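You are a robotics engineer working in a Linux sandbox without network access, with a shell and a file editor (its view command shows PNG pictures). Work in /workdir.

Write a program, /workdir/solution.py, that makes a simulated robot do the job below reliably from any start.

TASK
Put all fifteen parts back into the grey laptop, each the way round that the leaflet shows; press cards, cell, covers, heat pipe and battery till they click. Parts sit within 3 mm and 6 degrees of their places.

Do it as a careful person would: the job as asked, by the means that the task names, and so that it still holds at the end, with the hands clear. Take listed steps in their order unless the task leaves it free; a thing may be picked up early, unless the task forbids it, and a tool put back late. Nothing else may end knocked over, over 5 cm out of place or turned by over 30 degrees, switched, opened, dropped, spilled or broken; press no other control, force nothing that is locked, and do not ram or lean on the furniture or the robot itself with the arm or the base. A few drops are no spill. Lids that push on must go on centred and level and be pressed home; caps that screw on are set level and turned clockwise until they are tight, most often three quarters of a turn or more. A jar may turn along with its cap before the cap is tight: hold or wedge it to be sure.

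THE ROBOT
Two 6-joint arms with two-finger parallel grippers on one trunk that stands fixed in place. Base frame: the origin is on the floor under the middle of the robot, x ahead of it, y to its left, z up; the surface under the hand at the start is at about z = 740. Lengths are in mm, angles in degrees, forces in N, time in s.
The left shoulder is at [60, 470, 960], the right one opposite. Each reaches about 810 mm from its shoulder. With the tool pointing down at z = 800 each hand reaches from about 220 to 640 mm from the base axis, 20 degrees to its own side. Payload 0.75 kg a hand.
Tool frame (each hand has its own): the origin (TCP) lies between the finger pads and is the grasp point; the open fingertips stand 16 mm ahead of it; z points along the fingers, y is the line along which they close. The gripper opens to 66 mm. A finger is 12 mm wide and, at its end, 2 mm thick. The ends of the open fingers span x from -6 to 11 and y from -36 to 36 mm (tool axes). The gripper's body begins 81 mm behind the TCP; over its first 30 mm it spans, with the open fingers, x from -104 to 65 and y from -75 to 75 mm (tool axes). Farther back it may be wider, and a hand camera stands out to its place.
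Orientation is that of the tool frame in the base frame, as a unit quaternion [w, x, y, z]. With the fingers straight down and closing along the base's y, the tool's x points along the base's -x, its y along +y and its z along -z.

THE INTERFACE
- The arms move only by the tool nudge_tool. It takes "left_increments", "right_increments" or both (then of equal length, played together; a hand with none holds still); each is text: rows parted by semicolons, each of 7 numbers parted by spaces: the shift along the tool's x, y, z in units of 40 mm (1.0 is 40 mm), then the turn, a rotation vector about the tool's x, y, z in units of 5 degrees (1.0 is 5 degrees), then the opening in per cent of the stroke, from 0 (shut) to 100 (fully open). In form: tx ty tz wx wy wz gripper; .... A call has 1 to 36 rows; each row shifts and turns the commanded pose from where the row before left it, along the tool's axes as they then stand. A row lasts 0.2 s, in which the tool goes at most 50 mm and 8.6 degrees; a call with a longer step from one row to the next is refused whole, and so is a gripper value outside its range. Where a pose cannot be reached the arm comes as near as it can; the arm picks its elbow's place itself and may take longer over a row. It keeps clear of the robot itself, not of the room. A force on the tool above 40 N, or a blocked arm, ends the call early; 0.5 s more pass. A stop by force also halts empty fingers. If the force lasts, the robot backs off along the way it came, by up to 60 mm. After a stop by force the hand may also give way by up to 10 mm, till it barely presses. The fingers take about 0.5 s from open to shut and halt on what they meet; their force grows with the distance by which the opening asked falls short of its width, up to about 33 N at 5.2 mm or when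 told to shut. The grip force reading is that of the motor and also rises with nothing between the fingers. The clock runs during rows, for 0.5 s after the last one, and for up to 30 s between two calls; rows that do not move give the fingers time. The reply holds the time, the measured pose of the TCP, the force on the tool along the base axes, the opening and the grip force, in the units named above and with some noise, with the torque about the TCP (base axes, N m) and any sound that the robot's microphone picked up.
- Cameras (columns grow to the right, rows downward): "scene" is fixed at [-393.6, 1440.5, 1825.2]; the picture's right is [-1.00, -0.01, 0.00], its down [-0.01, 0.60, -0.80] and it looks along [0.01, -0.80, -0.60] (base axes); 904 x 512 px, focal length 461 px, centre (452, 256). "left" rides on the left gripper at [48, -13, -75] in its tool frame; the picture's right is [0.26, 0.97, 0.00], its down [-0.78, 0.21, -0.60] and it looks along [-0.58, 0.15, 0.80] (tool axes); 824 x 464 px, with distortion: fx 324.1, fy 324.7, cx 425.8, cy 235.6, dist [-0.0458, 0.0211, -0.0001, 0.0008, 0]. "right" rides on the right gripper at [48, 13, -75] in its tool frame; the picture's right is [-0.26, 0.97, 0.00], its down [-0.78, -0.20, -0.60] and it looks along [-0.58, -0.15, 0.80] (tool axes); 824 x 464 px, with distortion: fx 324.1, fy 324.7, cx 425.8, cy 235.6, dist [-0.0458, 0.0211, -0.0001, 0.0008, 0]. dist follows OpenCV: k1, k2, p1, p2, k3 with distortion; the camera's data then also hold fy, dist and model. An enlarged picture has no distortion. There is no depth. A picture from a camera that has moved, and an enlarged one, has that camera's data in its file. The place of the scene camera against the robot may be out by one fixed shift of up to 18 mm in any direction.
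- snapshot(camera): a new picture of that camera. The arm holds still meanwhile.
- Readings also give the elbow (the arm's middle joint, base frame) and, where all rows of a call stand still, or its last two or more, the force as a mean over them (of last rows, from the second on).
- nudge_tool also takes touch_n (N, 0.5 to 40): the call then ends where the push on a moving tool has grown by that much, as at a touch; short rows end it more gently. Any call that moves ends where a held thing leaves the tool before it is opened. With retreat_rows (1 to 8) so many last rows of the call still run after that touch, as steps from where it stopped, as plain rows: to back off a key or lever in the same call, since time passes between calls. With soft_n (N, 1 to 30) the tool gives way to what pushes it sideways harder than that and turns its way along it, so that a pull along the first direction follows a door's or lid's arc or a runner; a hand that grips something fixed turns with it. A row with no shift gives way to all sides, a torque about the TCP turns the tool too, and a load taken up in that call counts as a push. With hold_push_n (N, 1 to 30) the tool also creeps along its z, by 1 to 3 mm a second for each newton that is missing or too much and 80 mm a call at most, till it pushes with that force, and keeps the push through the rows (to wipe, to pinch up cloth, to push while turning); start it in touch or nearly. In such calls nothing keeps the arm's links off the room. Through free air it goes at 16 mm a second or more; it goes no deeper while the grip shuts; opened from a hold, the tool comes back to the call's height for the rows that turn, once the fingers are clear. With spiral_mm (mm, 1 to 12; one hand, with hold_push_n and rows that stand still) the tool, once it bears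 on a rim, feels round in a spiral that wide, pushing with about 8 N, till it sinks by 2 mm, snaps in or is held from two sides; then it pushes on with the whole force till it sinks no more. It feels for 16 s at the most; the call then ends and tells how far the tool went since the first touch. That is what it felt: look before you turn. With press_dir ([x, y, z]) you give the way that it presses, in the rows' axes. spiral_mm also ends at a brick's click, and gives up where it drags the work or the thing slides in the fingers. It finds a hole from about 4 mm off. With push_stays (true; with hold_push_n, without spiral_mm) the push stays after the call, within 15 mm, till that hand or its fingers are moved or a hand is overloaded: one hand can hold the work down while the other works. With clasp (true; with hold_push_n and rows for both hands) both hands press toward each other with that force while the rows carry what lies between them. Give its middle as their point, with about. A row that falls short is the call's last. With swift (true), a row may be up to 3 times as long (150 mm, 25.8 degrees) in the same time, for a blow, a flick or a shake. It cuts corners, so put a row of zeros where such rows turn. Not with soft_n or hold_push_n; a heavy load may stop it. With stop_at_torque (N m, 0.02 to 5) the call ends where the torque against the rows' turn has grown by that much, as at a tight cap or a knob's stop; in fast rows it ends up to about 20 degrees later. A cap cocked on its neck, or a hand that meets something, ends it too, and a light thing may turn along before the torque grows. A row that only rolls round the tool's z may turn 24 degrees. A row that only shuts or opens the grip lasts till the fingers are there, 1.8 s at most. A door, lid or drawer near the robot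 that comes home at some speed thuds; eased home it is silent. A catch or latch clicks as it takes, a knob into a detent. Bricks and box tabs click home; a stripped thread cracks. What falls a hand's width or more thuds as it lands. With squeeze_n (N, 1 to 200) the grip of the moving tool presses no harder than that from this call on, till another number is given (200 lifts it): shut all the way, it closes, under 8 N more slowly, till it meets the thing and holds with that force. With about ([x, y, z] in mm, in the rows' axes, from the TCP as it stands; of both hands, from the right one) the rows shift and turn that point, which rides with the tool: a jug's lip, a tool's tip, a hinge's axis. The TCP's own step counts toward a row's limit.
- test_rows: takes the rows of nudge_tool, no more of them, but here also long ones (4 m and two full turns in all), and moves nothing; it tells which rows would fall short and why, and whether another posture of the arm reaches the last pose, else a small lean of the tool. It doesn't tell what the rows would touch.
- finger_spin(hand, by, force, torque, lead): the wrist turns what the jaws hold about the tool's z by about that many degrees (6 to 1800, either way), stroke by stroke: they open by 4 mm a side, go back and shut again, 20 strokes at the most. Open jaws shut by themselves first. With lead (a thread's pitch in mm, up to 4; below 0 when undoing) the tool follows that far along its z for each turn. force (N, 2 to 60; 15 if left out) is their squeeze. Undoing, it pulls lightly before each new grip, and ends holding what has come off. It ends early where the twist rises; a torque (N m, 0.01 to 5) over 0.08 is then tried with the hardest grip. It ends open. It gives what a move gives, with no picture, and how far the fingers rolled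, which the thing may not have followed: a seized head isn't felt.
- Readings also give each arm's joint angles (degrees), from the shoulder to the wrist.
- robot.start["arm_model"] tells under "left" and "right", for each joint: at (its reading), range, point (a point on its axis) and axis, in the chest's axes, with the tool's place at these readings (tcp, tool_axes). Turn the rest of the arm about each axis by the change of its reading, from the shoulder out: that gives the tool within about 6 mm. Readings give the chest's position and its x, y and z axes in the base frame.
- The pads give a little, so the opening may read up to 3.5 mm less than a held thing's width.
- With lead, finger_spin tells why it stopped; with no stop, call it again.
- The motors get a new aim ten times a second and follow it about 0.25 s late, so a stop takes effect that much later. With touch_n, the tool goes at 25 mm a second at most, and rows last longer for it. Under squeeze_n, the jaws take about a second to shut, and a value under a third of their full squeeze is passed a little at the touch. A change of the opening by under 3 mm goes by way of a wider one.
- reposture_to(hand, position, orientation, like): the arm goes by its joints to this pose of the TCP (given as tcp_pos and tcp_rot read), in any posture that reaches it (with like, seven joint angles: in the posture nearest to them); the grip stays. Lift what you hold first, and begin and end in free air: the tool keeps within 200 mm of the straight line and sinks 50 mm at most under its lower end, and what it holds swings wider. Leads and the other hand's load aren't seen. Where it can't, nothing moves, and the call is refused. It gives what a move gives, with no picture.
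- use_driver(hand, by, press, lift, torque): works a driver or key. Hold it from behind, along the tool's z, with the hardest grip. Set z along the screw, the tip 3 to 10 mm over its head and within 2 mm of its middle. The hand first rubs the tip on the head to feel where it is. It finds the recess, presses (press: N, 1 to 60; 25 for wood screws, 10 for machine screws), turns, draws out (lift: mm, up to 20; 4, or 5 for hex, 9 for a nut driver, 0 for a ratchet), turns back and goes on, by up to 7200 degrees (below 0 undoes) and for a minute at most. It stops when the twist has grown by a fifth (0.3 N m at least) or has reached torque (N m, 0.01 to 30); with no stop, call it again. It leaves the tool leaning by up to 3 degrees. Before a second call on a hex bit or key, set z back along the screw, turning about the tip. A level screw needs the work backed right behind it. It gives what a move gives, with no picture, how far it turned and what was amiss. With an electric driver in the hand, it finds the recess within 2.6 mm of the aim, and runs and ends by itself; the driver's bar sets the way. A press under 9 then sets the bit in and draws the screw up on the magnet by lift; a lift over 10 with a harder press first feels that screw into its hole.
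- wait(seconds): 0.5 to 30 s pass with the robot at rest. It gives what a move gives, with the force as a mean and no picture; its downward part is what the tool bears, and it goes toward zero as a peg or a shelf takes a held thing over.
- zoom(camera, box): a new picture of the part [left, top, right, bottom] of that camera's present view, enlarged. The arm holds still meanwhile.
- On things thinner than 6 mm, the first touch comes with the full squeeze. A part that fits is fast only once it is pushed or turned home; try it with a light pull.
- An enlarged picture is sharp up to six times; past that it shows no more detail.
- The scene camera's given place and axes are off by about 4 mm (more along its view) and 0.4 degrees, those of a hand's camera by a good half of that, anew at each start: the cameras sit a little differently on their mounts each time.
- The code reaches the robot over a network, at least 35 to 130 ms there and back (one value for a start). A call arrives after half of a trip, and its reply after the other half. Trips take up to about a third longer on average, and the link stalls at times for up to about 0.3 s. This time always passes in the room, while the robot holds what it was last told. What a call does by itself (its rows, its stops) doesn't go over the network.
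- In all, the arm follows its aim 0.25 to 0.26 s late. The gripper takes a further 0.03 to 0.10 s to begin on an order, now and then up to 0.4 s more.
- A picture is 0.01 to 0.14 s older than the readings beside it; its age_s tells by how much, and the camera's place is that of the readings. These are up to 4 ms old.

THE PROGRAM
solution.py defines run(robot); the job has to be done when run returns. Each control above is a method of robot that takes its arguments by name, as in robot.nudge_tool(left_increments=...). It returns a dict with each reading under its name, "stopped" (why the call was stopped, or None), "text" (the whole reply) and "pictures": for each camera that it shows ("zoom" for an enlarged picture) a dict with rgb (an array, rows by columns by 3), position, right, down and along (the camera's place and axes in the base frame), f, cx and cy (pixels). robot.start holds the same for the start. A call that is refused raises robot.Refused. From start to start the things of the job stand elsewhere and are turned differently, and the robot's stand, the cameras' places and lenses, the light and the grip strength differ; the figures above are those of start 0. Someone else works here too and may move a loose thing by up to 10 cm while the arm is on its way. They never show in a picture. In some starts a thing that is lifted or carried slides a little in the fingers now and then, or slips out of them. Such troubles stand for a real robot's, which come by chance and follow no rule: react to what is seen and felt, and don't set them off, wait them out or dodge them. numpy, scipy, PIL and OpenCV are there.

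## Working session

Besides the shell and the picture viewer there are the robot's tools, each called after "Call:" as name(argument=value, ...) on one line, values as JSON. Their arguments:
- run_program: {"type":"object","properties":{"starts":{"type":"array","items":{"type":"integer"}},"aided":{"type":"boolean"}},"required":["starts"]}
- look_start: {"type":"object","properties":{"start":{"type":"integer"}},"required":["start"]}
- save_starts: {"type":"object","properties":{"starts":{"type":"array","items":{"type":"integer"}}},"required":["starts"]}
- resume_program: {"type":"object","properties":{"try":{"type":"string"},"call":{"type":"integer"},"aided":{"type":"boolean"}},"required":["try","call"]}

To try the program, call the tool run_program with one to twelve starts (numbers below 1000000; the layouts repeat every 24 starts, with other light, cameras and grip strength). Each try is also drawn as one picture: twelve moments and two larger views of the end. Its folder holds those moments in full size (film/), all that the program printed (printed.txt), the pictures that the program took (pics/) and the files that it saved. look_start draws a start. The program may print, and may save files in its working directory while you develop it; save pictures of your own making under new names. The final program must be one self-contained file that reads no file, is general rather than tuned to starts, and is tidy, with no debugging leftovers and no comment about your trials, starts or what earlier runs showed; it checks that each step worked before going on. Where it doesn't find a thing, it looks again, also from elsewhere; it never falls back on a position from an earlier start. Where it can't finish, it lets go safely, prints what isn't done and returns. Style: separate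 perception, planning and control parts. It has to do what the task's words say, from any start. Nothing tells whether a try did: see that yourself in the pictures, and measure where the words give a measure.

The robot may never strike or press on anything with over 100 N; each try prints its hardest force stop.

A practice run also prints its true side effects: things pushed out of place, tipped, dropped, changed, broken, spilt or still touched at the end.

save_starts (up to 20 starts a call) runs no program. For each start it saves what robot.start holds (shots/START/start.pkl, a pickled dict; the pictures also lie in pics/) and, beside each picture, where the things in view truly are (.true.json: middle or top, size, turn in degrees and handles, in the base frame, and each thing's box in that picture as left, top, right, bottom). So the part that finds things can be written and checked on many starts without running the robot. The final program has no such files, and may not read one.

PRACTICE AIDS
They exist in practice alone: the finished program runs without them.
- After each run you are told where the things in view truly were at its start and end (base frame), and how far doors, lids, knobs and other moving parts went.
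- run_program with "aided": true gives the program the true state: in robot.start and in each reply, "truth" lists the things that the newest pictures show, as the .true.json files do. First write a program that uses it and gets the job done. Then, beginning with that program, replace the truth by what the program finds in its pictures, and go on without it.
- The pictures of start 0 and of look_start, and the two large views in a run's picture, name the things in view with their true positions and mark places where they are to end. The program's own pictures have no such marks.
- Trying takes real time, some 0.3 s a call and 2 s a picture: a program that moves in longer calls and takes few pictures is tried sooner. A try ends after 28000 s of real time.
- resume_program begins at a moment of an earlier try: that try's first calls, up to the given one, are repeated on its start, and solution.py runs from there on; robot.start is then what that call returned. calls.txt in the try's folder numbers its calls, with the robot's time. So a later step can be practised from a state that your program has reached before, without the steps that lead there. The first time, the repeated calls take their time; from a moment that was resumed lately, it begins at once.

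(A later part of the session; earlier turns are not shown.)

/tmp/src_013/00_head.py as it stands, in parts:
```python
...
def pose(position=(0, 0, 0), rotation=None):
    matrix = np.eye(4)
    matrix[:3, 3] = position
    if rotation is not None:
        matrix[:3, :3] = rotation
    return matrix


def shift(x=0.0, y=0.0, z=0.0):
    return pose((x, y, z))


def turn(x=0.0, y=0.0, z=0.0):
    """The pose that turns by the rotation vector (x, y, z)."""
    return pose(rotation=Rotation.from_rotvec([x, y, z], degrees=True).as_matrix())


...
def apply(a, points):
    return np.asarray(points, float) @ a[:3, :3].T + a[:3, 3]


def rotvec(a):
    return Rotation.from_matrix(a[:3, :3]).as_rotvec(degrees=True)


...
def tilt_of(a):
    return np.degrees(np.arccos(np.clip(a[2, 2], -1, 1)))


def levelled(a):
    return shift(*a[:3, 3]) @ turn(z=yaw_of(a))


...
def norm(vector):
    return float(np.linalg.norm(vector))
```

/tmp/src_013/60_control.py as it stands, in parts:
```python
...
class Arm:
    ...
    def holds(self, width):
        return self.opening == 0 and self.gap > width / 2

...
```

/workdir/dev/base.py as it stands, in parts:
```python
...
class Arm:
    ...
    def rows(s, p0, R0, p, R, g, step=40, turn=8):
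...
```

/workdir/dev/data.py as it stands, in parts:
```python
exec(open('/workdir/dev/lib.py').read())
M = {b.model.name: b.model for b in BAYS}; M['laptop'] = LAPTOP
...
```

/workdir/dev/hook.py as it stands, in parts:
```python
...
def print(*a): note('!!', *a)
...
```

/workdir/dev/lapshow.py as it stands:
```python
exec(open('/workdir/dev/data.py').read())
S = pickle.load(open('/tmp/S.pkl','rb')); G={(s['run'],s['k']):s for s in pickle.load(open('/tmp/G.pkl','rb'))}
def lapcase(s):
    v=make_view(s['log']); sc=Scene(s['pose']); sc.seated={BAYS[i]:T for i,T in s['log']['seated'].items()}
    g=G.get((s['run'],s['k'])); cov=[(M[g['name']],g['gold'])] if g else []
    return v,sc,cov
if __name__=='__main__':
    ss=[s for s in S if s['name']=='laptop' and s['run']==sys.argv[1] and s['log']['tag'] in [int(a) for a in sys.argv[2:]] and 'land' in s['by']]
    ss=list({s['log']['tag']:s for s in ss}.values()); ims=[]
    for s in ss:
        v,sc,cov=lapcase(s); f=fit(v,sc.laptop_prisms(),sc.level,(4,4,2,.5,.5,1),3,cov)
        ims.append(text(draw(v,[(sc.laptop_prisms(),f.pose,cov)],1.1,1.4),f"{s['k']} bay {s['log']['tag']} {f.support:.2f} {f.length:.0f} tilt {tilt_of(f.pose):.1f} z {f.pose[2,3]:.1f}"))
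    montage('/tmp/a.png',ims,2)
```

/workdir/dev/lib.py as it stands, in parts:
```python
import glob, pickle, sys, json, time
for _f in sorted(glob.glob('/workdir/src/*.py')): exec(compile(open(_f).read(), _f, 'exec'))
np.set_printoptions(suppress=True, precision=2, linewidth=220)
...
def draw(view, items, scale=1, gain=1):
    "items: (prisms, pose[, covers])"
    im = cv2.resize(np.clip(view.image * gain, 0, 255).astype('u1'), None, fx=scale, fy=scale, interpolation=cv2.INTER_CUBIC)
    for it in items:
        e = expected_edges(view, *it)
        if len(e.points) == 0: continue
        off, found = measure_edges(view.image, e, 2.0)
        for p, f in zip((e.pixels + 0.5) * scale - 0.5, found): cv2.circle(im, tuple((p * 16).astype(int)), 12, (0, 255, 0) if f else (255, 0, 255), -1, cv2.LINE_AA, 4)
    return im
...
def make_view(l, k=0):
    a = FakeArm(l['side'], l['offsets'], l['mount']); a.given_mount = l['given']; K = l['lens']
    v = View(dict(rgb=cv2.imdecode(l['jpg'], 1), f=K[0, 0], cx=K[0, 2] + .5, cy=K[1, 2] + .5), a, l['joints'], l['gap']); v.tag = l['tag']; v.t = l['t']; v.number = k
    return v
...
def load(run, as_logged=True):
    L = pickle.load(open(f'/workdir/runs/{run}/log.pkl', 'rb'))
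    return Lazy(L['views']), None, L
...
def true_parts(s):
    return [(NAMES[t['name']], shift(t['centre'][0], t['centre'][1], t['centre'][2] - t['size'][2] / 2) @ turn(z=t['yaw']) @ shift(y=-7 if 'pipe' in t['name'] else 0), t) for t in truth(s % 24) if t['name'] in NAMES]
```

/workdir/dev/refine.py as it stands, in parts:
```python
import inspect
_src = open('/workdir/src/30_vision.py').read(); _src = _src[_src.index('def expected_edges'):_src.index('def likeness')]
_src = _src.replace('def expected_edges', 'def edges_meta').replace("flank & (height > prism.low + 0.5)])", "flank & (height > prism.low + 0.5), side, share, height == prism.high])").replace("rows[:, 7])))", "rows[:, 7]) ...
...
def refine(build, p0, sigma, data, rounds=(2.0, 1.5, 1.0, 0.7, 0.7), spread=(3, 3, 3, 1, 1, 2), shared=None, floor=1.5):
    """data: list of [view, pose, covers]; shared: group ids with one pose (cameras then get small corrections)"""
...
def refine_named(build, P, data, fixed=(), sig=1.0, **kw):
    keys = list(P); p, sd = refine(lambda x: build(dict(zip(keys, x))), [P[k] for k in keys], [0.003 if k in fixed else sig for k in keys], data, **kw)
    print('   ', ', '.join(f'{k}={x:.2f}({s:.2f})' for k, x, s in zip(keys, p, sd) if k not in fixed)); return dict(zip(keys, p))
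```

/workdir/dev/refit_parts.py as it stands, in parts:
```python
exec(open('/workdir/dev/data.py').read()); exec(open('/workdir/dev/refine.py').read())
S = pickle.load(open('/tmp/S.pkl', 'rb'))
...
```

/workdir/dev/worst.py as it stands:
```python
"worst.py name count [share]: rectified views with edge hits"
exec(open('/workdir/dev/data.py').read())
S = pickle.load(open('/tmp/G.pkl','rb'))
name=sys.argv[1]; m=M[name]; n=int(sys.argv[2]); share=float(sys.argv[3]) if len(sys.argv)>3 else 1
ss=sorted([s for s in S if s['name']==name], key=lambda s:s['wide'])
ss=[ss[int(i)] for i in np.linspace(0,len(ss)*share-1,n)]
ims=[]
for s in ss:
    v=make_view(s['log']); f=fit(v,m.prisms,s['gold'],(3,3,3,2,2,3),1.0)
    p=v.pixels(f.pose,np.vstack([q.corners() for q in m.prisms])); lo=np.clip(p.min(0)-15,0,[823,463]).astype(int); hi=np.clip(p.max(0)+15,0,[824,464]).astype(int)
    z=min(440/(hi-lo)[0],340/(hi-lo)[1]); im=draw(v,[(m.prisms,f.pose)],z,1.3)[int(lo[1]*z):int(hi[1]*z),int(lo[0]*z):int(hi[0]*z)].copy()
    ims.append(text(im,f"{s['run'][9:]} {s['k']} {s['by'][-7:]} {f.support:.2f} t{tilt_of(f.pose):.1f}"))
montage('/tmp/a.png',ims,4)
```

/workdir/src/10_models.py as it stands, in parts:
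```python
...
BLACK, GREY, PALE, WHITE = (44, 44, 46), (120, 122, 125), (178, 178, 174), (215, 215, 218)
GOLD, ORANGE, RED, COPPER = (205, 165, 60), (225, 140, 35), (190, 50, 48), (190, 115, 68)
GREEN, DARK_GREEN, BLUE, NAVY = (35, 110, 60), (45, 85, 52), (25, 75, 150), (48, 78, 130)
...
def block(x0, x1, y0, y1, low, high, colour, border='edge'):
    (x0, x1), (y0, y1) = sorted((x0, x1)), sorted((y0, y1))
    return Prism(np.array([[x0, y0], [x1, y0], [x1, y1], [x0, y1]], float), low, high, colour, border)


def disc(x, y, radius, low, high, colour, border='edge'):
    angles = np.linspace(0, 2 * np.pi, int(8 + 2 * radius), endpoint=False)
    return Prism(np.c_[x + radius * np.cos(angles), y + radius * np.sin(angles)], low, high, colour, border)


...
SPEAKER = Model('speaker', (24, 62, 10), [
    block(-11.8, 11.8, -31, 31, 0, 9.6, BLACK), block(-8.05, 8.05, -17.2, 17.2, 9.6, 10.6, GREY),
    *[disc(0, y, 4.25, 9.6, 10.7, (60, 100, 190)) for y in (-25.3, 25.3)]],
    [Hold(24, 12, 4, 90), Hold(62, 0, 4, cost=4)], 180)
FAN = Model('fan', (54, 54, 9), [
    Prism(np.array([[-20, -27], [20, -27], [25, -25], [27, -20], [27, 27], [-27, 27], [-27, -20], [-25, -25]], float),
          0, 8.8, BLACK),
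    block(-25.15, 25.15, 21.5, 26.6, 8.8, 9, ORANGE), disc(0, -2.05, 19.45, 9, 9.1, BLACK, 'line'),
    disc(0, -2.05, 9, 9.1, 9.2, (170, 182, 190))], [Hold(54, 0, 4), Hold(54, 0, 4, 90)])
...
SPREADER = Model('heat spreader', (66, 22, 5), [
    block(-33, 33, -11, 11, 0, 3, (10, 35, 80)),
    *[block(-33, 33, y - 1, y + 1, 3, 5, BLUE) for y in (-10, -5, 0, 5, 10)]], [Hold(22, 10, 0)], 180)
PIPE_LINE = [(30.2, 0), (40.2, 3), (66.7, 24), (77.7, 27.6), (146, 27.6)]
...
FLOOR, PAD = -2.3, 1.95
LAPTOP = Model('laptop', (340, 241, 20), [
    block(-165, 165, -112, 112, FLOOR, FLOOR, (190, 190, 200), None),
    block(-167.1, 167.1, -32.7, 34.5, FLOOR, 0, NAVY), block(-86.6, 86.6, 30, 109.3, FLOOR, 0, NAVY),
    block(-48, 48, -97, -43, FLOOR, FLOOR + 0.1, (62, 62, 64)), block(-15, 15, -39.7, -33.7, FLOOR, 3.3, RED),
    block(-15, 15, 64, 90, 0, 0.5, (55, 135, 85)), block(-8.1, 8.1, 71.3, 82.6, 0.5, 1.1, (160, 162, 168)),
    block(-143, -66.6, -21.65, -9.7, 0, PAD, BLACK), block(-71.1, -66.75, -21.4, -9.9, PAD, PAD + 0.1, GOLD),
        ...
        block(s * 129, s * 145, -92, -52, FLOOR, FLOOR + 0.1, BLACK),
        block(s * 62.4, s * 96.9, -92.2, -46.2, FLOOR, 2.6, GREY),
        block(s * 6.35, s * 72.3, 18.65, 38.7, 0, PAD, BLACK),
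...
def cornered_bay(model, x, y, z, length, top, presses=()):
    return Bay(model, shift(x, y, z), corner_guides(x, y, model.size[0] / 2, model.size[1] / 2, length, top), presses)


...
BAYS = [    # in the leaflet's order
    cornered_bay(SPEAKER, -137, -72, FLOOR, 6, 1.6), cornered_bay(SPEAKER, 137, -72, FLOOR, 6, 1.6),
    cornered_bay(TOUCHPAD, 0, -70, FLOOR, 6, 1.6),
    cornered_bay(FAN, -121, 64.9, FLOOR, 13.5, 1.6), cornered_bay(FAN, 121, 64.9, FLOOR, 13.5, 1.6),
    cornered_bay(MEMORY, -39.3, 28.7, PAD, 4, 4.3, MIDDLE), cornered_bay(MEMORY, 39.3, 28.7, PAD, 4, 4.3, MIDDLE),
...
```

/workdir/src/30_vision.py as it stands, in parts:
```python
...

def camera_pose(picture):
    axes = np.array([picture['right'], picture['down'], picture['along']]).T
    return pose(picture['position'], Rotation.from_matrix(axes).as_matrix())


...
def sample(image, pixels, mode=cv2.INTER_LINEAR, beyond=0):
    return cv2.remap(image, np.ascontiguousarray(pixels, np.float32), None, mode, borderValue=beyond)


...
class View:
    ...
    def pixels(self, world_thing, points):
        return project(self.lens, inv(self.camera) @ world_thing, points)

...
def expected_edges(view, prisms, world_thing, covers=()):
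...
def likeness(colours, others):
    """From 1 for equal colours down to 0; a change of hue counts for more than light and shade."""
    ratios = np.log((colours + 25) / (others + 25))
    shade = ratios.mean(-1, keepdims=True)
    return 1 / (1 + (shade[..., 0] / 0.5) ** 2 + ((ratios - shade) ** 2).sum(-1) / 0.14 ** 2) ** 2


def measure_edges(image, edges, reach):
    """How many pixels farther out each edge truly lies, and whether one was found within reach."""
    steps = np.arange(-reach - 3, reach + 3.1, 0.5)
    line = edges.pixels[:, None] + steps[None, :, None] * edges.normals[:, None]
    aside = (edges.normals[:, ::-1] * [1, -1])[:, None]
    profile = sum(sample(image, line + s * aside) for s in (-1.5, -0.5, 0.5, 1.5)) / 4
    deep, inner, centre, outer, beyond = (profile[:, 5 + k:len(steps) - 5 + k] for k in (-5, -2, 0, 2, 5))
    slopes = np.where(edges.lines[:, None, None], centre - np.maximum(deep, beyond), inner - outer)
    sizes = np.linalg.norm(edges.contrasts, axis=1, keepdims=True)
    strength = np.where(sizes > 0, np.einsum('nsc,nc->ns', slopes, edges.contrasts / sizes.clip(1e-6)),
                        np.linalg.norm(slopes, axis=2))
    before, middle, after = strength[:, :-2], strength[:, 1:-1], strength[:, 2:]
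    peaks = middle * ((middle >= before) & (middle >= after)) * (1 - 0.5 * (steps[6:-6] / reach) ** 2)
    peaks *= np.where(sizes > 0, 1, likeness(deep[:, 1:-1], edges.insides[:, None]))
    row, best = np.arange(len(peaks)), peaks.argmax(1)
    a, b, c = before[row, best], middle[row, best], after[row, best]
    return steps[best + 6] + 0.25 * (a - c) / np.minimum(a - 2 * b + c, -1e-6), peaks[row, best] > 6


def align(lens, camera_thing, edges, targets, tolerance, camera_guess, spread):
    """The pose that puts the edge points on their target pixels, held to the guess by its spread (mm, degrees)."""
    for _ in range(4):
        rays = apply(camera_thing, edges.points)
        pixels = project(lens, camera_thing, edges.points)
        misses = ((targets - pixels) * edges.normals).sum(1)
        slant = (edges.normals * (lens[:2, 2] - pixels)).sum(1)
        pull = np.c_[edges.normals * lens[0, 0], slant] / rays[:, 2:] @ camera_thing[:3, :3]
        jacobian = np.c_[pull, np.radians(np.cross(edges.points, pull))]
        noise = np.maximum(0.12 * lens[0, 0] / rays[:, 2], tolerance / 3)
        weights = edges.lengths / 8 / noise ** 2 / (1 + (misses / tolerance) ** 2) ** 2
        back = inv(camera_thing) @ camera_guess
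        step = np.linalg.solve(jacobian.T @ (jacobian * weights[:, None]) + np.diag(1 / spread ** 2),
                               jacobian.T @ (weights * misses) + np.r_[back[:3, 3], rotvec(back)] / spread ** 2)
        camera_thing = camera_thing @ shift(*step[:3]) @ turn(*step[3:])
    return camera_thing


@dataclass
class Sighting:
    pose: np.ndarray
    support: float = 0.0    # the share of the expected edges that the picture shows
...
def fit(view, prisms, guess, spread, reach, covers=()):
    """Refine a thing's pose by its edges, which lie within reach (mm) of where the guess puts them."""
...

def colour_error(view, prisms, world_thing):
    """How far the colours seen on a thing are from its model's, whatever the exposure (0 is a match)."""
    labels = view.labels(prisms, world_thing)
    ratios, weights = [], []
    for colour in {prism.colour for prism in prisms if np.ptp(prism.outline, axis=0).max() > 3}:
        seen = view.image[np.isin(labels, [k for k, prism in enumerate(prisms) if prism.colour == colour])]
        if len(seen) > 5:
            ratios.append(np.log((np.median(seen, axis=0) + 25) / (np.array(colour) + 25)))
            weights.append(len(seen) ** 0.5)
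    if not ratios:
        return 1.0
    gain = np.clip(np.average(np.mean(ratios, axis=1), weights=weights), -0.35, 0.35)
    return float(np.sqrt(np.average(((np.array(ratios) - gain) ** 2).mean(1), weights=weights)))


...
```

```bash
cd /workdir && cat > /tmp/zb.py <<'E'
exec(open('/workdir/dev/data.py').read())
S = pickle.load(open('/tmp/G.pkl','rb'))
seen=set(); rows={}
for s in S:
    if 'approach' in s['by'] and (s['run'],s['log']['tag']) not in seen:
        seen.add((s['run'],s['log']['tag'])); m=M[s['name']]; out=[]
        for t in [t for t in S if t['run']==s['run'] and s['k']<=t['k']<s['k']+3 and t['log']['gap']>m.holds[0].width+4]:
            v=make_view(t['log']); f=fit(v,m.prisms,levelled(t['gold']),(3,3,3,.5,.5,3),1.5); g=fit(v,m.prisms,f.pose,(3,3,3,6,6,3),1.5); out.append(f"{f.pose[2,3]:.1f} {f.support:.2f} t{tilt_of(g.pose):.1f}")
        tp=min(true_parts(int(s['run'][9:])),key=lambda p:norm(p[1][:2,3]-s['gold'][:2,3]))
        rows.setdefault(s['name'],[]).append(f"{s['run'][9:]:>2} {v.arm.side[0]} true {tp[1][2,3]:.1f} {tp[2]['size']} "+' | '.join(out))
for n in rows:
    print(n); print('\n'.join('   '+r for r in rows[n]))
E
python /tmp/zb.py
```

```text
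speaker
    0 l true 745.0 [24.0, 62.0, 10.0] 745.7 0.98 t0.7 | 745.1 0.98 t0.7 | 745.0 0.98 t0.8
    0 r true 740.0 [24.0, 62.0, 10.0] 743.9 0.98 t0.7 | 744.2 0.98 t1.2 | 744.3 0.98 t1.9
    1 l true 740.0 [24.0, 62.0, 10.0] 741.5 0.98 t0.5 | 741.4 0.98 t0.7 | 741.5 0.98 t0.8
    1 r true 740.0 [24.0, 62.0, 10.0] 743.2 0.97 t1.5 | 742.8 0.98 t0.3 | 743.0 0.97 t1.8
   11 l true 745.0 [24.0, 62.0, 10.0] 745.8 0.98 t1.0 | 746.2 0.98 t1.0 | 746.0 0.98 t0.8
   11 r true 743.0 [24.0, 62.0, 10.0] 745.3 0.94 t7.5 | 746.3 0.93 t7.2 | 746.0 0.92 t5.9
   20 l true 745.0 [24.0, 62.0, 10.0] 746.1 0.97 t1.3 | 745.8 0.97 t1.5 | 746.1 0.97 t1.3
   20 r true 745.0 [24.0, 62.0, 10.0] 745.6 0.97 t0.7 | 745.5 0.97 t0.1 | 745.9 0.97 t0.3
touchpad
    0 l true 752.0 [96.0, 54.0, 4.0] 753.0 0.85 t1.5 | 753.5 0.91 t1.3 | 753.5 0.93 t1.1
    1 l true 752.0 [96.0, 54.0, 4.0] 753.0 0.95 t1.8 | 753.2 0.95 t1.5 | 753.3 0.94 t1.3
   11 l true 752.0 [96.0, 54.0, 4.0] 753.2 0.97 t1.3 | 753.8 0.95 t0.8 | 753.5 0.96 t0.7
   20 l true 752.0 [96.0, 54.0, 4.0] 751.6 0.88 t1.8 | 752.1 0.90 t1.7 | 752.6 0.89 t1.2
fan
    0 l true 739.5 [54.0, 54.0, 9.0] 742.6 0.97 t1.0 | 742.5 0.97 t0.8 | 742.3 0.95 t0.8
    0 r true 744.5 [54.0, 54.0, 9.0] 748.5 0.97 t0.5 | 748.6 0.99 t0.6 | 748.7 0.99 t0.6
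    1 l true 739.5 [54.0, 54.0, 9.0] 742.8 0.97 t0.5 | 742.8 0.99 t0.7 | 742.9 0.96 t0.8
   11 l true 744.5 [54.0, 54.0, 9.0] 746.8 0.99 t0.8 | 746.9 0.99 t0.4 | 747.0 0.99 t0.5
   11 r true 739.5 [54.0, 54.0, 9.0] 743.7 0.99 t0.4 | 743.9 0.99 t0.4 | 743.7 0.99 t0.4
memory module
    0 r true 752.0 [70.0, 30.0, 4.0] 753.3 0.99 t0.8 | 753.4 0.98 t0.7 | 753.4 0.94 t0.8
    0 r true 752.0 [70.0, 30.0, 4.0] 754.2 0.99 t0.4 | 754.3 0.97 t0.4 | 754.2 0.96 t0.5
    1 r true 752.0 [70.0, 30.0, 4.0] 754.4 0.99 t0.8 | 754.5 0.96 t0.6 | 754.5 0.96 t0.6
    1 r true 752.0 [70.0, 30.0, 4.0] 754.7 0.99 t0.4 | 754.8 0.98 t0.3 | 754.9 0.95 t0.4
   11 r true 752.0 [70.0, 30.0, 4.0] 754.1 0.99 t0.6 | 754.0 0.98 t0.4 | 754.0 0.98 t0.5
   11 r true 752.0 [70.0, 30.0, 4.0] 754.2 0.99 t0.2 | 753.9 0.98 t0.2 | 754.0 0.98 t0.2
   20 r true 752.0 [70.0, 30.0, 4.0] 753.1 0.99 t0.4 | 753.0 0.98 t0.2 | 753.3 0.98 t0.2
   20 r true 752.0 [70.0, 30.0, 4.0] 753.0 1.00 t0.3 | 752.8 0.95 t0.2 | 753.1 0.93 t0.2
port board
    0 r true 752.0 [44.0, 30.0, 8.0] 756.6 0.91 t2.1 | 755.3 0.91 t0.9 | 755.1 0.90 t0.8
    1 r true 752.0 [44.0, 30.0, 8.0] 756.3 0.89 t1.6 | 755.7 0.89 t1.3 | 755.6 0.89 t1.1
   11 r true 752.0 [44.0, 30.0, 8.0] 755.1 0.92 t0.6 | 754.6 0.91 t0.9 | 754.8 0.89 t0.7
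   20 r true 752.0 [44.0, 30.0, 8.0] 753.9 0.89 t1.6 | 753.5 0.89 t1.0 | 753.3 0.91 t0.7
wireless card
    0 l true 752.0 [30.0, 22.0, 4.0] 755.1 0.85 t3.4 | 754.4 0.95 t0.3 | 755.7 0.92 t2.5
    1 l true 752.0 [30.0, 22.0, 4.0] 754.4 0.99 t0.4 | 754.9 0.89 t1.5 | 754.5 0.97 t0.5
   11 l true 752.0 [30.0, 22.0, 4.0] 753.9 1.00 t1.1 | 754.0 0.98 t0.9 | 754.0 0.99 t0.8
   20 l true 752.0 [30.0, 22.0, 4.0] 753.7 1.00 t0.9 | 753.6 0.95 t0.5 | 753.2 0.97 t1.3
clock cell
    0 l true 752.5 [20.0, 20.0, 3.0] 751.2 0.96 t3.1 | 752.1 0.77 t1.5 | 755.4 0.86 t3.2
    1 l true 752.5 [20.0, 20.0, 3.0] 751.7 1.00 t3.4 | 752.7 1.00 t4.8 | 752.7 0.95 t2.2
   11 l true 752.5 [20.0, 20.0, 3.0] 751.9 0.96 t3.5 | 752.8 0.91 t2.4 | 752.8 0.84 t1.4
   20 l true 744.5 [54.0, 54.0, 9.0] 737.3 1.00 t0.7 | 739.4 1.00 t0.3
drive card
    0 l true 752.0 [80.0, 22.0, 4.0] 754.0 0.95 t2.0 | 752.8 0.91 t0.4 | 753.2 0.92 t1.7
    1 l true 752.0 [80.0, 22.0, 4.0] 753.4 0.88 t1.4 | 753.3 0.90 t0.9 | 753.3 0.91 t0.7
   11 l true 752.0 [80.0, 22.0, 4.0] 753.2 0.83 t0.9 | 753.3 0.93 t0.5 | 753.5 0.93 t0.4
   20 l true 752.0 [80.0, 22.0, 4.0] 752.2 0.91 t1.4 | 752.6 0.84 t0.9 | 752.3 0.88 t1.0
shield
    0 r true 745.0 [160.0, 40.0, 8.0] 746.0 1.00 t0.3 | 746.0 1.00 t0.2 | 746.2 1.00 t0.2
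    1 r true 745.0 [160.0, 40.0, 8.0] 747.9 0.90 t1.0 | 748.1 0.91 t1.0 | 747.9 0.93 t1.0
   11 r true 745.0 [160.0, 40.0, 8.0] 747.7 1.00 t0.3 | 747.6 0.99 t0.2 | 747.2 0.97 t0.2
   20 r true 744.0 [160.0, 40.0, 8.0] 746.4 0.97 t7.2 | 746.5 0.94 t5.7 | 746.7 0.91 t5.7
heat spreader
    0 l true 751.5 [66.0, 22.0, 5.0] 755.3 0.79 t2.8 | 753.3 0.94 t7.5 | 753.1 0.89 t8.1
    1 l true 751.5 [66.0, 22.0, 5.0] 753.9 0.97 t4.5 | 753.8 0.91 t7.0 | 753.0 0.78 t9.5
   11 l true 751.5 [66.0, 22.0, 5.0] 754.0 0.97 t5.2 | 753.6 0.87 t8.8 | 752.8 0.77 t8.3
   20 l true 751.5 [66.0, 22.0, 5.0] 752.8 0.96 t4.7 | 753.4 0.89 t6.2 | 752.3 0.94 t8.3
heat pipe
    0 l true 749.0 [293.0, 52.0, 10.0] 
    1 l true 749.0 [293.0, 52.0, 10.0] 
   11 l true 749.0 [293.0, 52.0, 10.0] 
   20 l true 749.0 [293.0, 52.0, 10.0] 
battery
    0 l true 744.5 [196.0, 56.0, 9.0] 744.9 0.99 t0.6 | 744.9 0.99 t0.6 | 745.0 1.00 t0.6
    1 l true 744.5 [196.0, 56.0, 9.0] 745.5 0.96 t0.4 | 745.7 0.97 t0.4 | 746.0 0.93 t0.4
   11 l true 744.5 [196.0, 56.0, 9.0] 746.1 1.00 t0.2 | 746.4 0.99 t0.3 | 746.4 0.98 t0.3
   20 l true 744.5 [196.0, 56.0, 9.0] 745.2 1.00 t0.2 | 745.4 0.98 t0.2 | 745.4 1.00 t0.2
```

```bash
cd /workdir && python dev/worst.py "heat spreader" 12
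```

```text
(no output)
```

View /tmp/a.png

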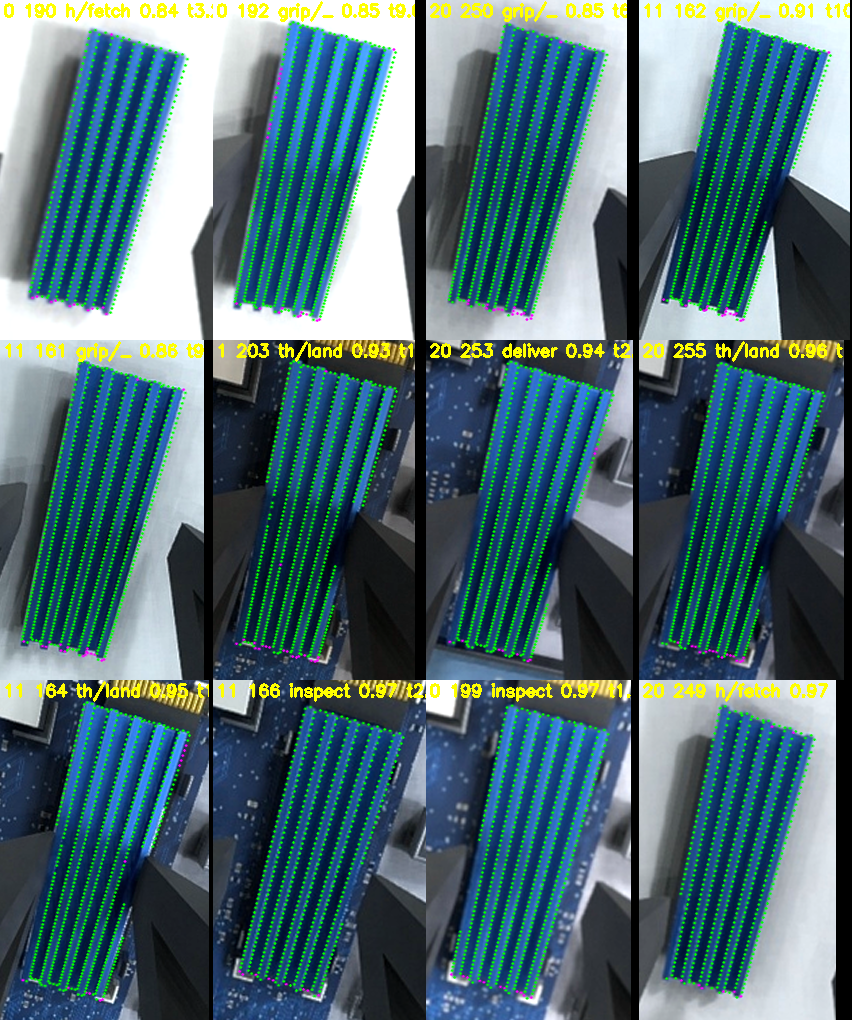

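```bash
cd /workdir && python - <<'E'
p='src/10_models.py'; s=open(p).read()
def rep(a,b):
    global s
    assert a in s, a
    s=s.replace(a,b)
rep("block(-33, 33, -11, 11, 0, 3, (10, 35, 80)),\n    *[block(-33, 33, y - 1, y + 1, 3, 5, BLUE)","block(-33, 33, -11, 11, 0, 5, (10, 35, 80)),\n    *[block(-33, 33, y - 1, y + 1, 5, 5.01, BLUE)")
rep("cornered_bay(SPEAKER, -137, -72, FLOOR, 6, 1.6), cornered_bay(SPEAKER, 137, -72, FLOOR, 6, 1.6)","cornered_bay(SPEAKER, -137, -72.4, FLOOR, 6, 1.6), cornered_bay(SPEAKER, 137, -72.4, FLOOR, 6, 1.6)")
rep("cornered_bay(FAN, -121, 64.9, FLOOR, 13.5, 1.6), cornered_bay(FAN, 121, 64.9, FLOOR, 13.5, 1.6)","cornered_bay(FAN, -121, 66.7, FLOOR, 13.5, 1.6), cornered_bay(FAN, 121, 66.7, FLOOR, 13.5, 1.6)")
open(p,'w').write(s)
E
cat > /tmp/rl.py <<'E'
exec(open('/workdir/dev/lapshow.py').read().replace("__main__","x")); exec(open('/workdir/dev/refine.py').read())
from types import SimpleNamespace as NS
ss=[s for s in S if s['name']=='laptop' and s['support']>0.6 and ('inspect' in s['by'] or 'deliver' in s['by'])]
ss=list({(s['log']['tag'],s['run'],s['by']):s for s in ss}.values())[::2]
print(len(ss)); data=[]
for s in ss:
    v,sc,cov=lapcase(s); v.image=v.image.astype(np.float32); cov=cov+[(b.model,sc.laptop@T) for b,T in sc.seated.items()]
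    data.append([v,fit(v,LAPTOP.prisms,sc.level,(4,4,2,.5,.5,1),3,cov).pose,cov])
def build(d):
    p=NS(**d); F=p.F; PAD=p.PAD
    return [block(-165, 165, -112, 112, F-.1, F-.1, (190, 190, 200), None),
    block(-p.ax, p.ax, p.ay0, p.ay1, F, 0, NAVY), block(-p.bx, p.bx, 30, p.by, F, 0, NAVY),
    block(-p.tx, p.tx, p.ty0, p.ty1, F, F + 0.1, (62, 62, 64)), block(-p.rx, p.rx, p.ry0, p.ry1, F, p.rh, RED),
    block(-p.cx, p.cx, p.cy0, p.cy1, 0, p.ch, (55, 135, 85)), block(-p.dx, p.dx, p.dy0, p.dy1, p.ch, p.dh, (160, 162, 168)),
    block(p.s0, p.s1, p.sy0, p.sy1, 0, PAD, BLACK), block(p.sg0, p.sg1, p.sy0+.25, p.sy1-.25, PAD, PAD + 0.1, GOLD),
    block(p.w0, p.w1, p.sy0, p.sy1, 0, PAD, BLACK), block(p.wg0, p.wg1, p.sy0+.25, p.sy1-.25, PAD, PAD + 0.1, GOLD),
    disc(p.ex, p.ey, p.er, 0, PAD, BLACK), block(p.p0, p.p1, p.py0, p.py1, 0, PAD, BLACK),
    *[prism for s in (-1, 1) for prism in (
        disc(s * p.fx, p.fy, p.fr, F, F + 0.1, BLACK),
        block(s * p.k0, s * p.k1, p.ky0, p.ky1, F, F + 0.1, BLACK),
        block(s * p.g0, s * p.g1, p.gy0, p.gy1, F, p.gh, GREY),
        block(s * p.m0, s * p.m1, p.my0, p.my1, 0, PAD, BLACK),
        block(s * p.n0, s * p.n1, p.my1, p.ny1, PAD, PAD + 0.1, GOLD))]]
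P=dict(F=-2.3,PAD=1.95,ax=167.1,ay0=-32.7,ay1=34.5,bx=86.6,by=109.3,tx=48,ty0=-97,ty1=-43,rx=15,ry0=-39.7,ry1=-33.7,rh=3.3,cx=15,cy0=64,cy1=90,ch=.5,dx=8.1,dy0=71.3,dy1=82.6,dh=1.1,
 s0=-143,s1=-66.6,sy0=-21.65,sy1=-9.7,sg0=-71.1,sg1=-66.75,w0=33.3,w1=59.4,wg0=54.8,wg1=59.1,ex=-14.1,ey=-15.6,er=8.15,p0=122,p1=162,py0=-19.6,py1=.5,fx=121,fy=64.85,fr=18.9,k0=129,k1=145,ky0=-92,ky1=-52,g0=62.4,g1=96.9,gy0=-92.2,gy1=-46.2,gh=2.6,m0=6.35,m1=72.3,my0=18.65,my1=38.7,n0=9.1,n1=69.5,ny1=42.7)
Q=refine_named(build,P,data,(),0.4,rounds=(1.5,1.5,1.0,0.7,0.7),spread=(3,3,3,.3,.3,1))
print({k:round(Q[k]-P[k],2) for k in P if abs(Q[k]-P[k])>0.25})
E
python /tmp/rl.py
```

```text
51
   median px 0.2 within 1px 0.84 21866
    F=-2.15(0.07), PAD=2.02(0.06), ax=167.21(0.14), ay0=-32.72(0.09), ay1=34.72(0.10), bx=86.63(0.08), by=109.36(0.13), tx=48.14(0.08), ty0=-97.19(0.16), ty1=-42.88(0.11), rx=14.91(0.09), ry0=-39.55(0.12), ry1=-33.80(0.10), rh=3.62(0.17), cx=14.95(0.08), cy0=64.00(0.11), cy1=90.09(0.14), ch=0.69(0.18), dx=8.04(0.08), dy0=71.38(0.13), dy1=82.66(0.13), dh=1.23(0.17), s0=-142.77(0.19), s1=-66.65(0.13), sy0=-21.62(0.09), sy1=-9.76(0.09), sg0=-71.07(0.10), sg1=-66.81(0.10), w0=33.30(0.11), w1=59.32(0.12), wg0=54.87(0.11), wg1=58.99(0.09), ex=-14.16(0.07), ey=-15.68(0.10), er=8.17(0.04), p0=121.98(0.12), p1=162.03(0.17), py0=-19.69(0.11), py1=0.33(0.12), fx=120.86(0.12), fy=64.87(0.13), fr=18.91(0.05), k0=129.00(0.19), k1=145.00(0.40), ky0=-92.05(0.33), ky1=-52.02(0.36), g0=62.32(0.07), g1=96.90(0.09), gy0=-92.24(0.13), gy1=-45.87(0.10), gh=2.37(0.10), m0=6.38(0.09), m1=72.20(0.09), my0=18.58(0.10), my1=38.62(0.10), n0=9.17(0.17), n1=69.41(0.16), ny1=42.48(0.11)
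{'rh': np.float64(0.32), 'gy1': np.float64(0.33)}
```

```bash
cd /workdir && cp -r src /tmp/src_old && python - <<'E'
p='src/10_models.py'; s=open(p).read()
s=s.replace("FLOOR, 3.3, RED","FLOOR, 3.6, RED").replace("-92.2, -46.2, FLOOR, 2.6, GREY","-92.2, -45.9, FLOOR, 2.4, GREY")
open(p,'w').write(s)
open('/tmp/src_old/10_models.py','w').write(s)
p='src/30_vision.py'; s=open(p).read()
a=s.index("def measure_edges"); b=s.index("def colour_error")
s=s[:a]+'''def measure_edges(image, edges, reach):
    """The likeliest places of each edge within reach: how many pixels farther out, and how likely (0 to 1)."""
    steps = np.arange(-math.ceil(reach) - 3, math.ceil(reach) + 3.1, 0.5)
    line = edges.pixels[:, None] + steps[None, :, None] * edges.normals[:, None]
    aside = (edges.normals[:, ::-1] * [1, -1])[:, None]
    profile = sum(sample(image, line + s * aside) for s in (-1.5, -0.5, 0.5, 1.5)) / 4
    deep, inner, centre, outer, beyond = (profile[:, 5 + k:len(steps) - 5 + k] for k in (-5, -2, 0, 2, 5))
    slopes = np.where(edges.lines[:, None, None], centre - np.maximum(deep, beyond), inner - outer)
    sizes = np.linalg.norm(edges.contrasts, axis=1, keepdims=True)
    strength = np.where(sizes > 0, np.einsum('nsc,nc->ns', slopes, edges.contrasts / sizes.clip(1e-6)),
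                        np.linalg.norm(slopes, axis=2))
    before, middle, after = strength[:, :-2], strength[:, 1:-1], strength[:, 2:]
    peaks = (middle * ((middle >= before) & (middle > after))).clip(0)
    peaks *= np.where(sizes > 0, 1, likeness(deep[:, 1:-1], edges.insides[:, None]))
    row, best = np.arange(len(peaks))[:, None], np.argsort(-peaks)[:, :4]
    a, b, c, peaks = before[row, best], middle[row, best], after[row, best], peaks[row, best]
    offsets = steps[best + 6] + 0.25 * np.clip((a - c) / np.minimum(a - 2 * b + c, -1e-6), -1, 1)
    return offsets, np.clip(peaks / FAINT - 0.5, 0, 1) * np.sqrt(peaks / peaks[:, :1].clip(1e-6))


def align(image, lens, camera_thing, edges, reach, camera_guess, spread, starts=1):
    """The pose that best puts the edges on those in the image, held to the guess by its spread (mm, degrees).

    Also returns the share of the edges that the image bears out.
    """
    rays = apply(camera_thing, edges.points)
    slant = (edges.normals * (lens[:2, 2] - edges.pixels)).sum(1)
    pull = np.c_[edges.normals * lens[0, 0], slant] / rays[:, 2:] @ camera_thing[:3, :3]
    jacobian = np.c_[pull, np.radians(np.cross(edges.points, pull))]
    scale = lens[0, 0] / rays[:, 2]
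    offsets, weights = measure_edges(image, edges, max(3.0, reach * np.median(scale)))
    back = inv(camera_thing) @ camera_guess
    home = np.r_[back[:3, 3], rotvec(back)]
    steps = SCATTERED[:starts] * np.minimum(spread, 0.5 * reach / np.sqrt(((jacobian / scale[:, None]) ** 2).max(0)))
    for width in np.r_[np.geomspace(max(reach / 4, 0.4), 0.4, 5), 0.4]:
        tolerance = np.maximum(width * scale, 1.0)
        misses = offsets - (steps @ jacobian.T)[..., None]
        shares = weights / (1 + (misses / tolerance[:, None]) ** 4)
        choice = shares.argmax(2)[..., None]
        share, target = (np.take_along_axis(values, choice, 2)[..., 0] for values in (shares, offsets[None]))
        weighted = jacobian.T * (share * edges.lengths / 8 / (tolerance / 2.5) ** 2)[:, None]
        steps = np.linalg.solve(weighted @ jacobian + np.diag(spread ** -2),
                                weighted @ target[..., None] + (home / spread ** 2)[:, None])[..., 0]
    supports = share @ edges.lengths / edges.lengths.sum()
    best = np.argmax(supports - 0.004 * (((steps - home) / spread) ** 2).sum(1))
    return camera_thing @ shift(*steps[best, :3]) @ turn(*steps[best, 3:]), supports[best]


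@dataclass
class Sighting:
    pose: np.ndarray
    support: float = 0.0    # the share of the expected edges that the picture shows
    length: float = 0.0     # the length of the expected edges


def fit(view, prisms, guess, spread, reach, covers=()):
    """Refine a thing's pose by its edges, which lie within reach (mm) of where the guess puts them."""
    camera_thing = camera_guess = inv(view.camera) @ guess
    for within, starts in ((reach, len(SCATTERED)), (max(reach / 2, 1.5), 12), (1.5, 1)):
        edges = expected_edges(view, prisms, view.camera @ camera_thing, covers)
        if len(edges.points) < 12:
            return Sighting(guess)
        camera_thing, support = align(view.image, view.lens, camera_thing, edges, within, camera_guess,
                                      np.array(spread, float), starts)
    return Sighting(view.camera @ camera_thing, support, edges.lengths.sum())


'''+s[b:]
s=s.replace('''def camera_pose(picture):''','''FAINT = 7.0    # the step in brightness from which an edge counts
SCATTERED = np.vstack([np.zeros(6), np.random.default_rng(0).normal(size=(39, 6))])    # the starts of a fit


def camera_pose(picture):''',1)
open(p,'w').write(s)
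p='dev/lib.py'; s=open(p).read()
s=s.replace("for _f in sorted(glob.glob('/workdir/src/*.py'))","import os\nfor _f in sorted(glob.glob(os.environ.get('SRC', '/workdir/src') + '/*.py'))")
s=s.replace("off, found = measure_edges(view.image, e, 2.0)","off, found = measure_edges(view.image, e, 3.0); found = ((abs(off) < 1.7) * found).max(1) > 0.5")
open(p,'w').write(s)
E
cat > dev/bench.py <<'E'
"fit from perturbed guesses"
exec(open('/workdir/dev/data.py').read())
from multiprocessing import Pool
cv2.setNumThreads(1)
S = [s for s in pickle.load(open('/tmp/G.pkl','rb')) if s['wide'] > 0.66][::2]
def work(i):
    s = S[i]; v = make_view(s['log']); m = M[s['name']]; rng = np.random.default_rng(i); out = []
    ref = fit(v, m.prisms, s['gold'], (3, 3, 3, 2, 2, 3), 1.0)
    for sig, reach in ((1.5, 4), (3, 8)):
        g = ref.pose @ shift(*rng.normal(size=3) * sig) @ turn(*rng.normal(size=3) * [1, 1, sig * .7]); t = time.time()
        f = fit(v, m.prisms, g, (2 * sig, 2 * sig, 2 * sig, 2, 2, 4), reach); e = inv(ref.pose) @ f.pose
        out += [norm(e[:2, 3]), abs(e[2, 3]), f.support, time.time() - t]
    a = rng.uniform(0, 6.3); g = ref.pose @ shift(*(m.radius + 15) * np.array([np.cos(a), np.sin(a)])) @ turn(z=rng.uniform(0, 360))
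    f = fit(v, m.prisms, g, (4, 4, 4, 2, 2, 4), 5)
    return out + [ref.support, f.support * (f.length > 0.45 * min(sum(m.size[:2]), 150))]
if __name__ == '__main__':
    with Pool(2) as p: R = np.array(p.map(work, range(len(S)), 8))
    for n in M:
        r = R[[s['name'] == n for s in S]]
        if len(r): print(f'{n:14}', len(r), 'bad', ((r[:, 0] > .8) | (r[:, 1] > 1.5)).sum(), ((r[:, 4] > .8) | (r[:, 5] > 1.5)).sum(), 'ms', (r[:, [3, 7]].mean(0) * 1000).round(), 'true', np.percentile(r[:, 8], [0, 10, 50]), 'false', np.percentile(r[:, 9], [50, 90, 100]))
E
export OMP_NUM_THREADS=1; SRC=/tmp/src_old python dev/bench.py; python dev/bench.py
```

```text
speaker        36 bad 0 1 ms [61. 67.] true [0.94 0.95 0.97] false [0.11 0.2  0.46]
touchpad       20 bad 0 4 ms [74. 85.] true [0.85 0.89 0.93] false [0.1  0.22 0.23]
fan            26 bad 1 0 ms [75. 86.] true [0.88 0.94 0.97] false [0.08 0.26 0.35]
memory module  32 bad 1 1 ms [70. 80.] true [0.92 0.95 0.97] false [0.13 0.26 0.39]
port board     18 bad 0 0 ms [56. 60.] true [0.82 0.84 0.91] false [0.21 0.35 0.4 ]
wireless card  23 bad 5 14 ms [40. 43.] true [0.83 0.86 0.97] false [0.2  0.38 0.42]
clock cell     50 bad 2 6 ms [28. 30.] true [0.7  0.86 0.96] false [0.11 0.43 0.77]
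drive card     41 bad 6 10 ms [56. 65.] true [0.76 0.81 0.9 ] false [0.15 0.3  0.47]
shield         25 bad 1 4 ms [216. 239.] true [0.88 0.9  1.  ] false [0.19 0.29 0.34]
heat spreader  17 bad 1 9 ms [ 91. 104.] true [0.91 0.93 0.95] false [0.12 0.22 0.38]
heat pipe      17 bad 1 3 ms [72. 78.] true [0.84 0.85 0.93] false [0.03 0.25 0.55]
battery        24 bad 4 3 ms [70. 81.] true [0.81 0.87 0.95] false [0.13 0.27 0.64]
speaker        36 bad 0 1 ms [80. 83.] true [0.92 0.93 0.96] false [0.12 0.24 0.42]
touchpad       20 bad 0 1 ms [129. 134.] true [0.84 0.86 0.9 ] false [0.1  0.2  0.25]
fan            26 bad 1 0 ms [115. 121.] true [0.87 0.92 0.96] false [0.1  0.26 0.31]
memory module  32 bad 1 0 ms [119. 128.] true [0.91 0.93 0.97] false [0.14 0.27 0.42]
port board     18 bad 0 0 ms [78. 84.] true [0.81 0.82 0.9 ] false [0.17 0.36 0.43]
wireless card  23 bad 0 4 ms [58. 63.] true [0.82 0.86 0.91] false [0.2  0.34 0.45]
clock cell     50 bad 1 3 ms [24. 26.] true [0.71 0.78 0.95] false [0.15 0.35 0.71]
drive card     41 bad 5 7 ms [ 94. 102.] true [0.68 0.77 0.88] false [0.17 0.32 0.54]
shield         25 bad 1 4 ms [293. 309.] true [0.87 0.89 1.  ] false [0.19 0.3  0.42]
heat spreader  17 bad 1 3 ms [184. 189.] true [0.89 0.92 0.94] false [0.12 0.19 0.22]
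heat pipe      17 bad 1 1 ms [78. 86.] true [0.8  0.81 0.87] false [0.04 0.26 0.59]
battery        24 bad 2 1 ms [114. 121.] true [0.79 0.86 0.93] false [0.11 0.35 0.65]
```

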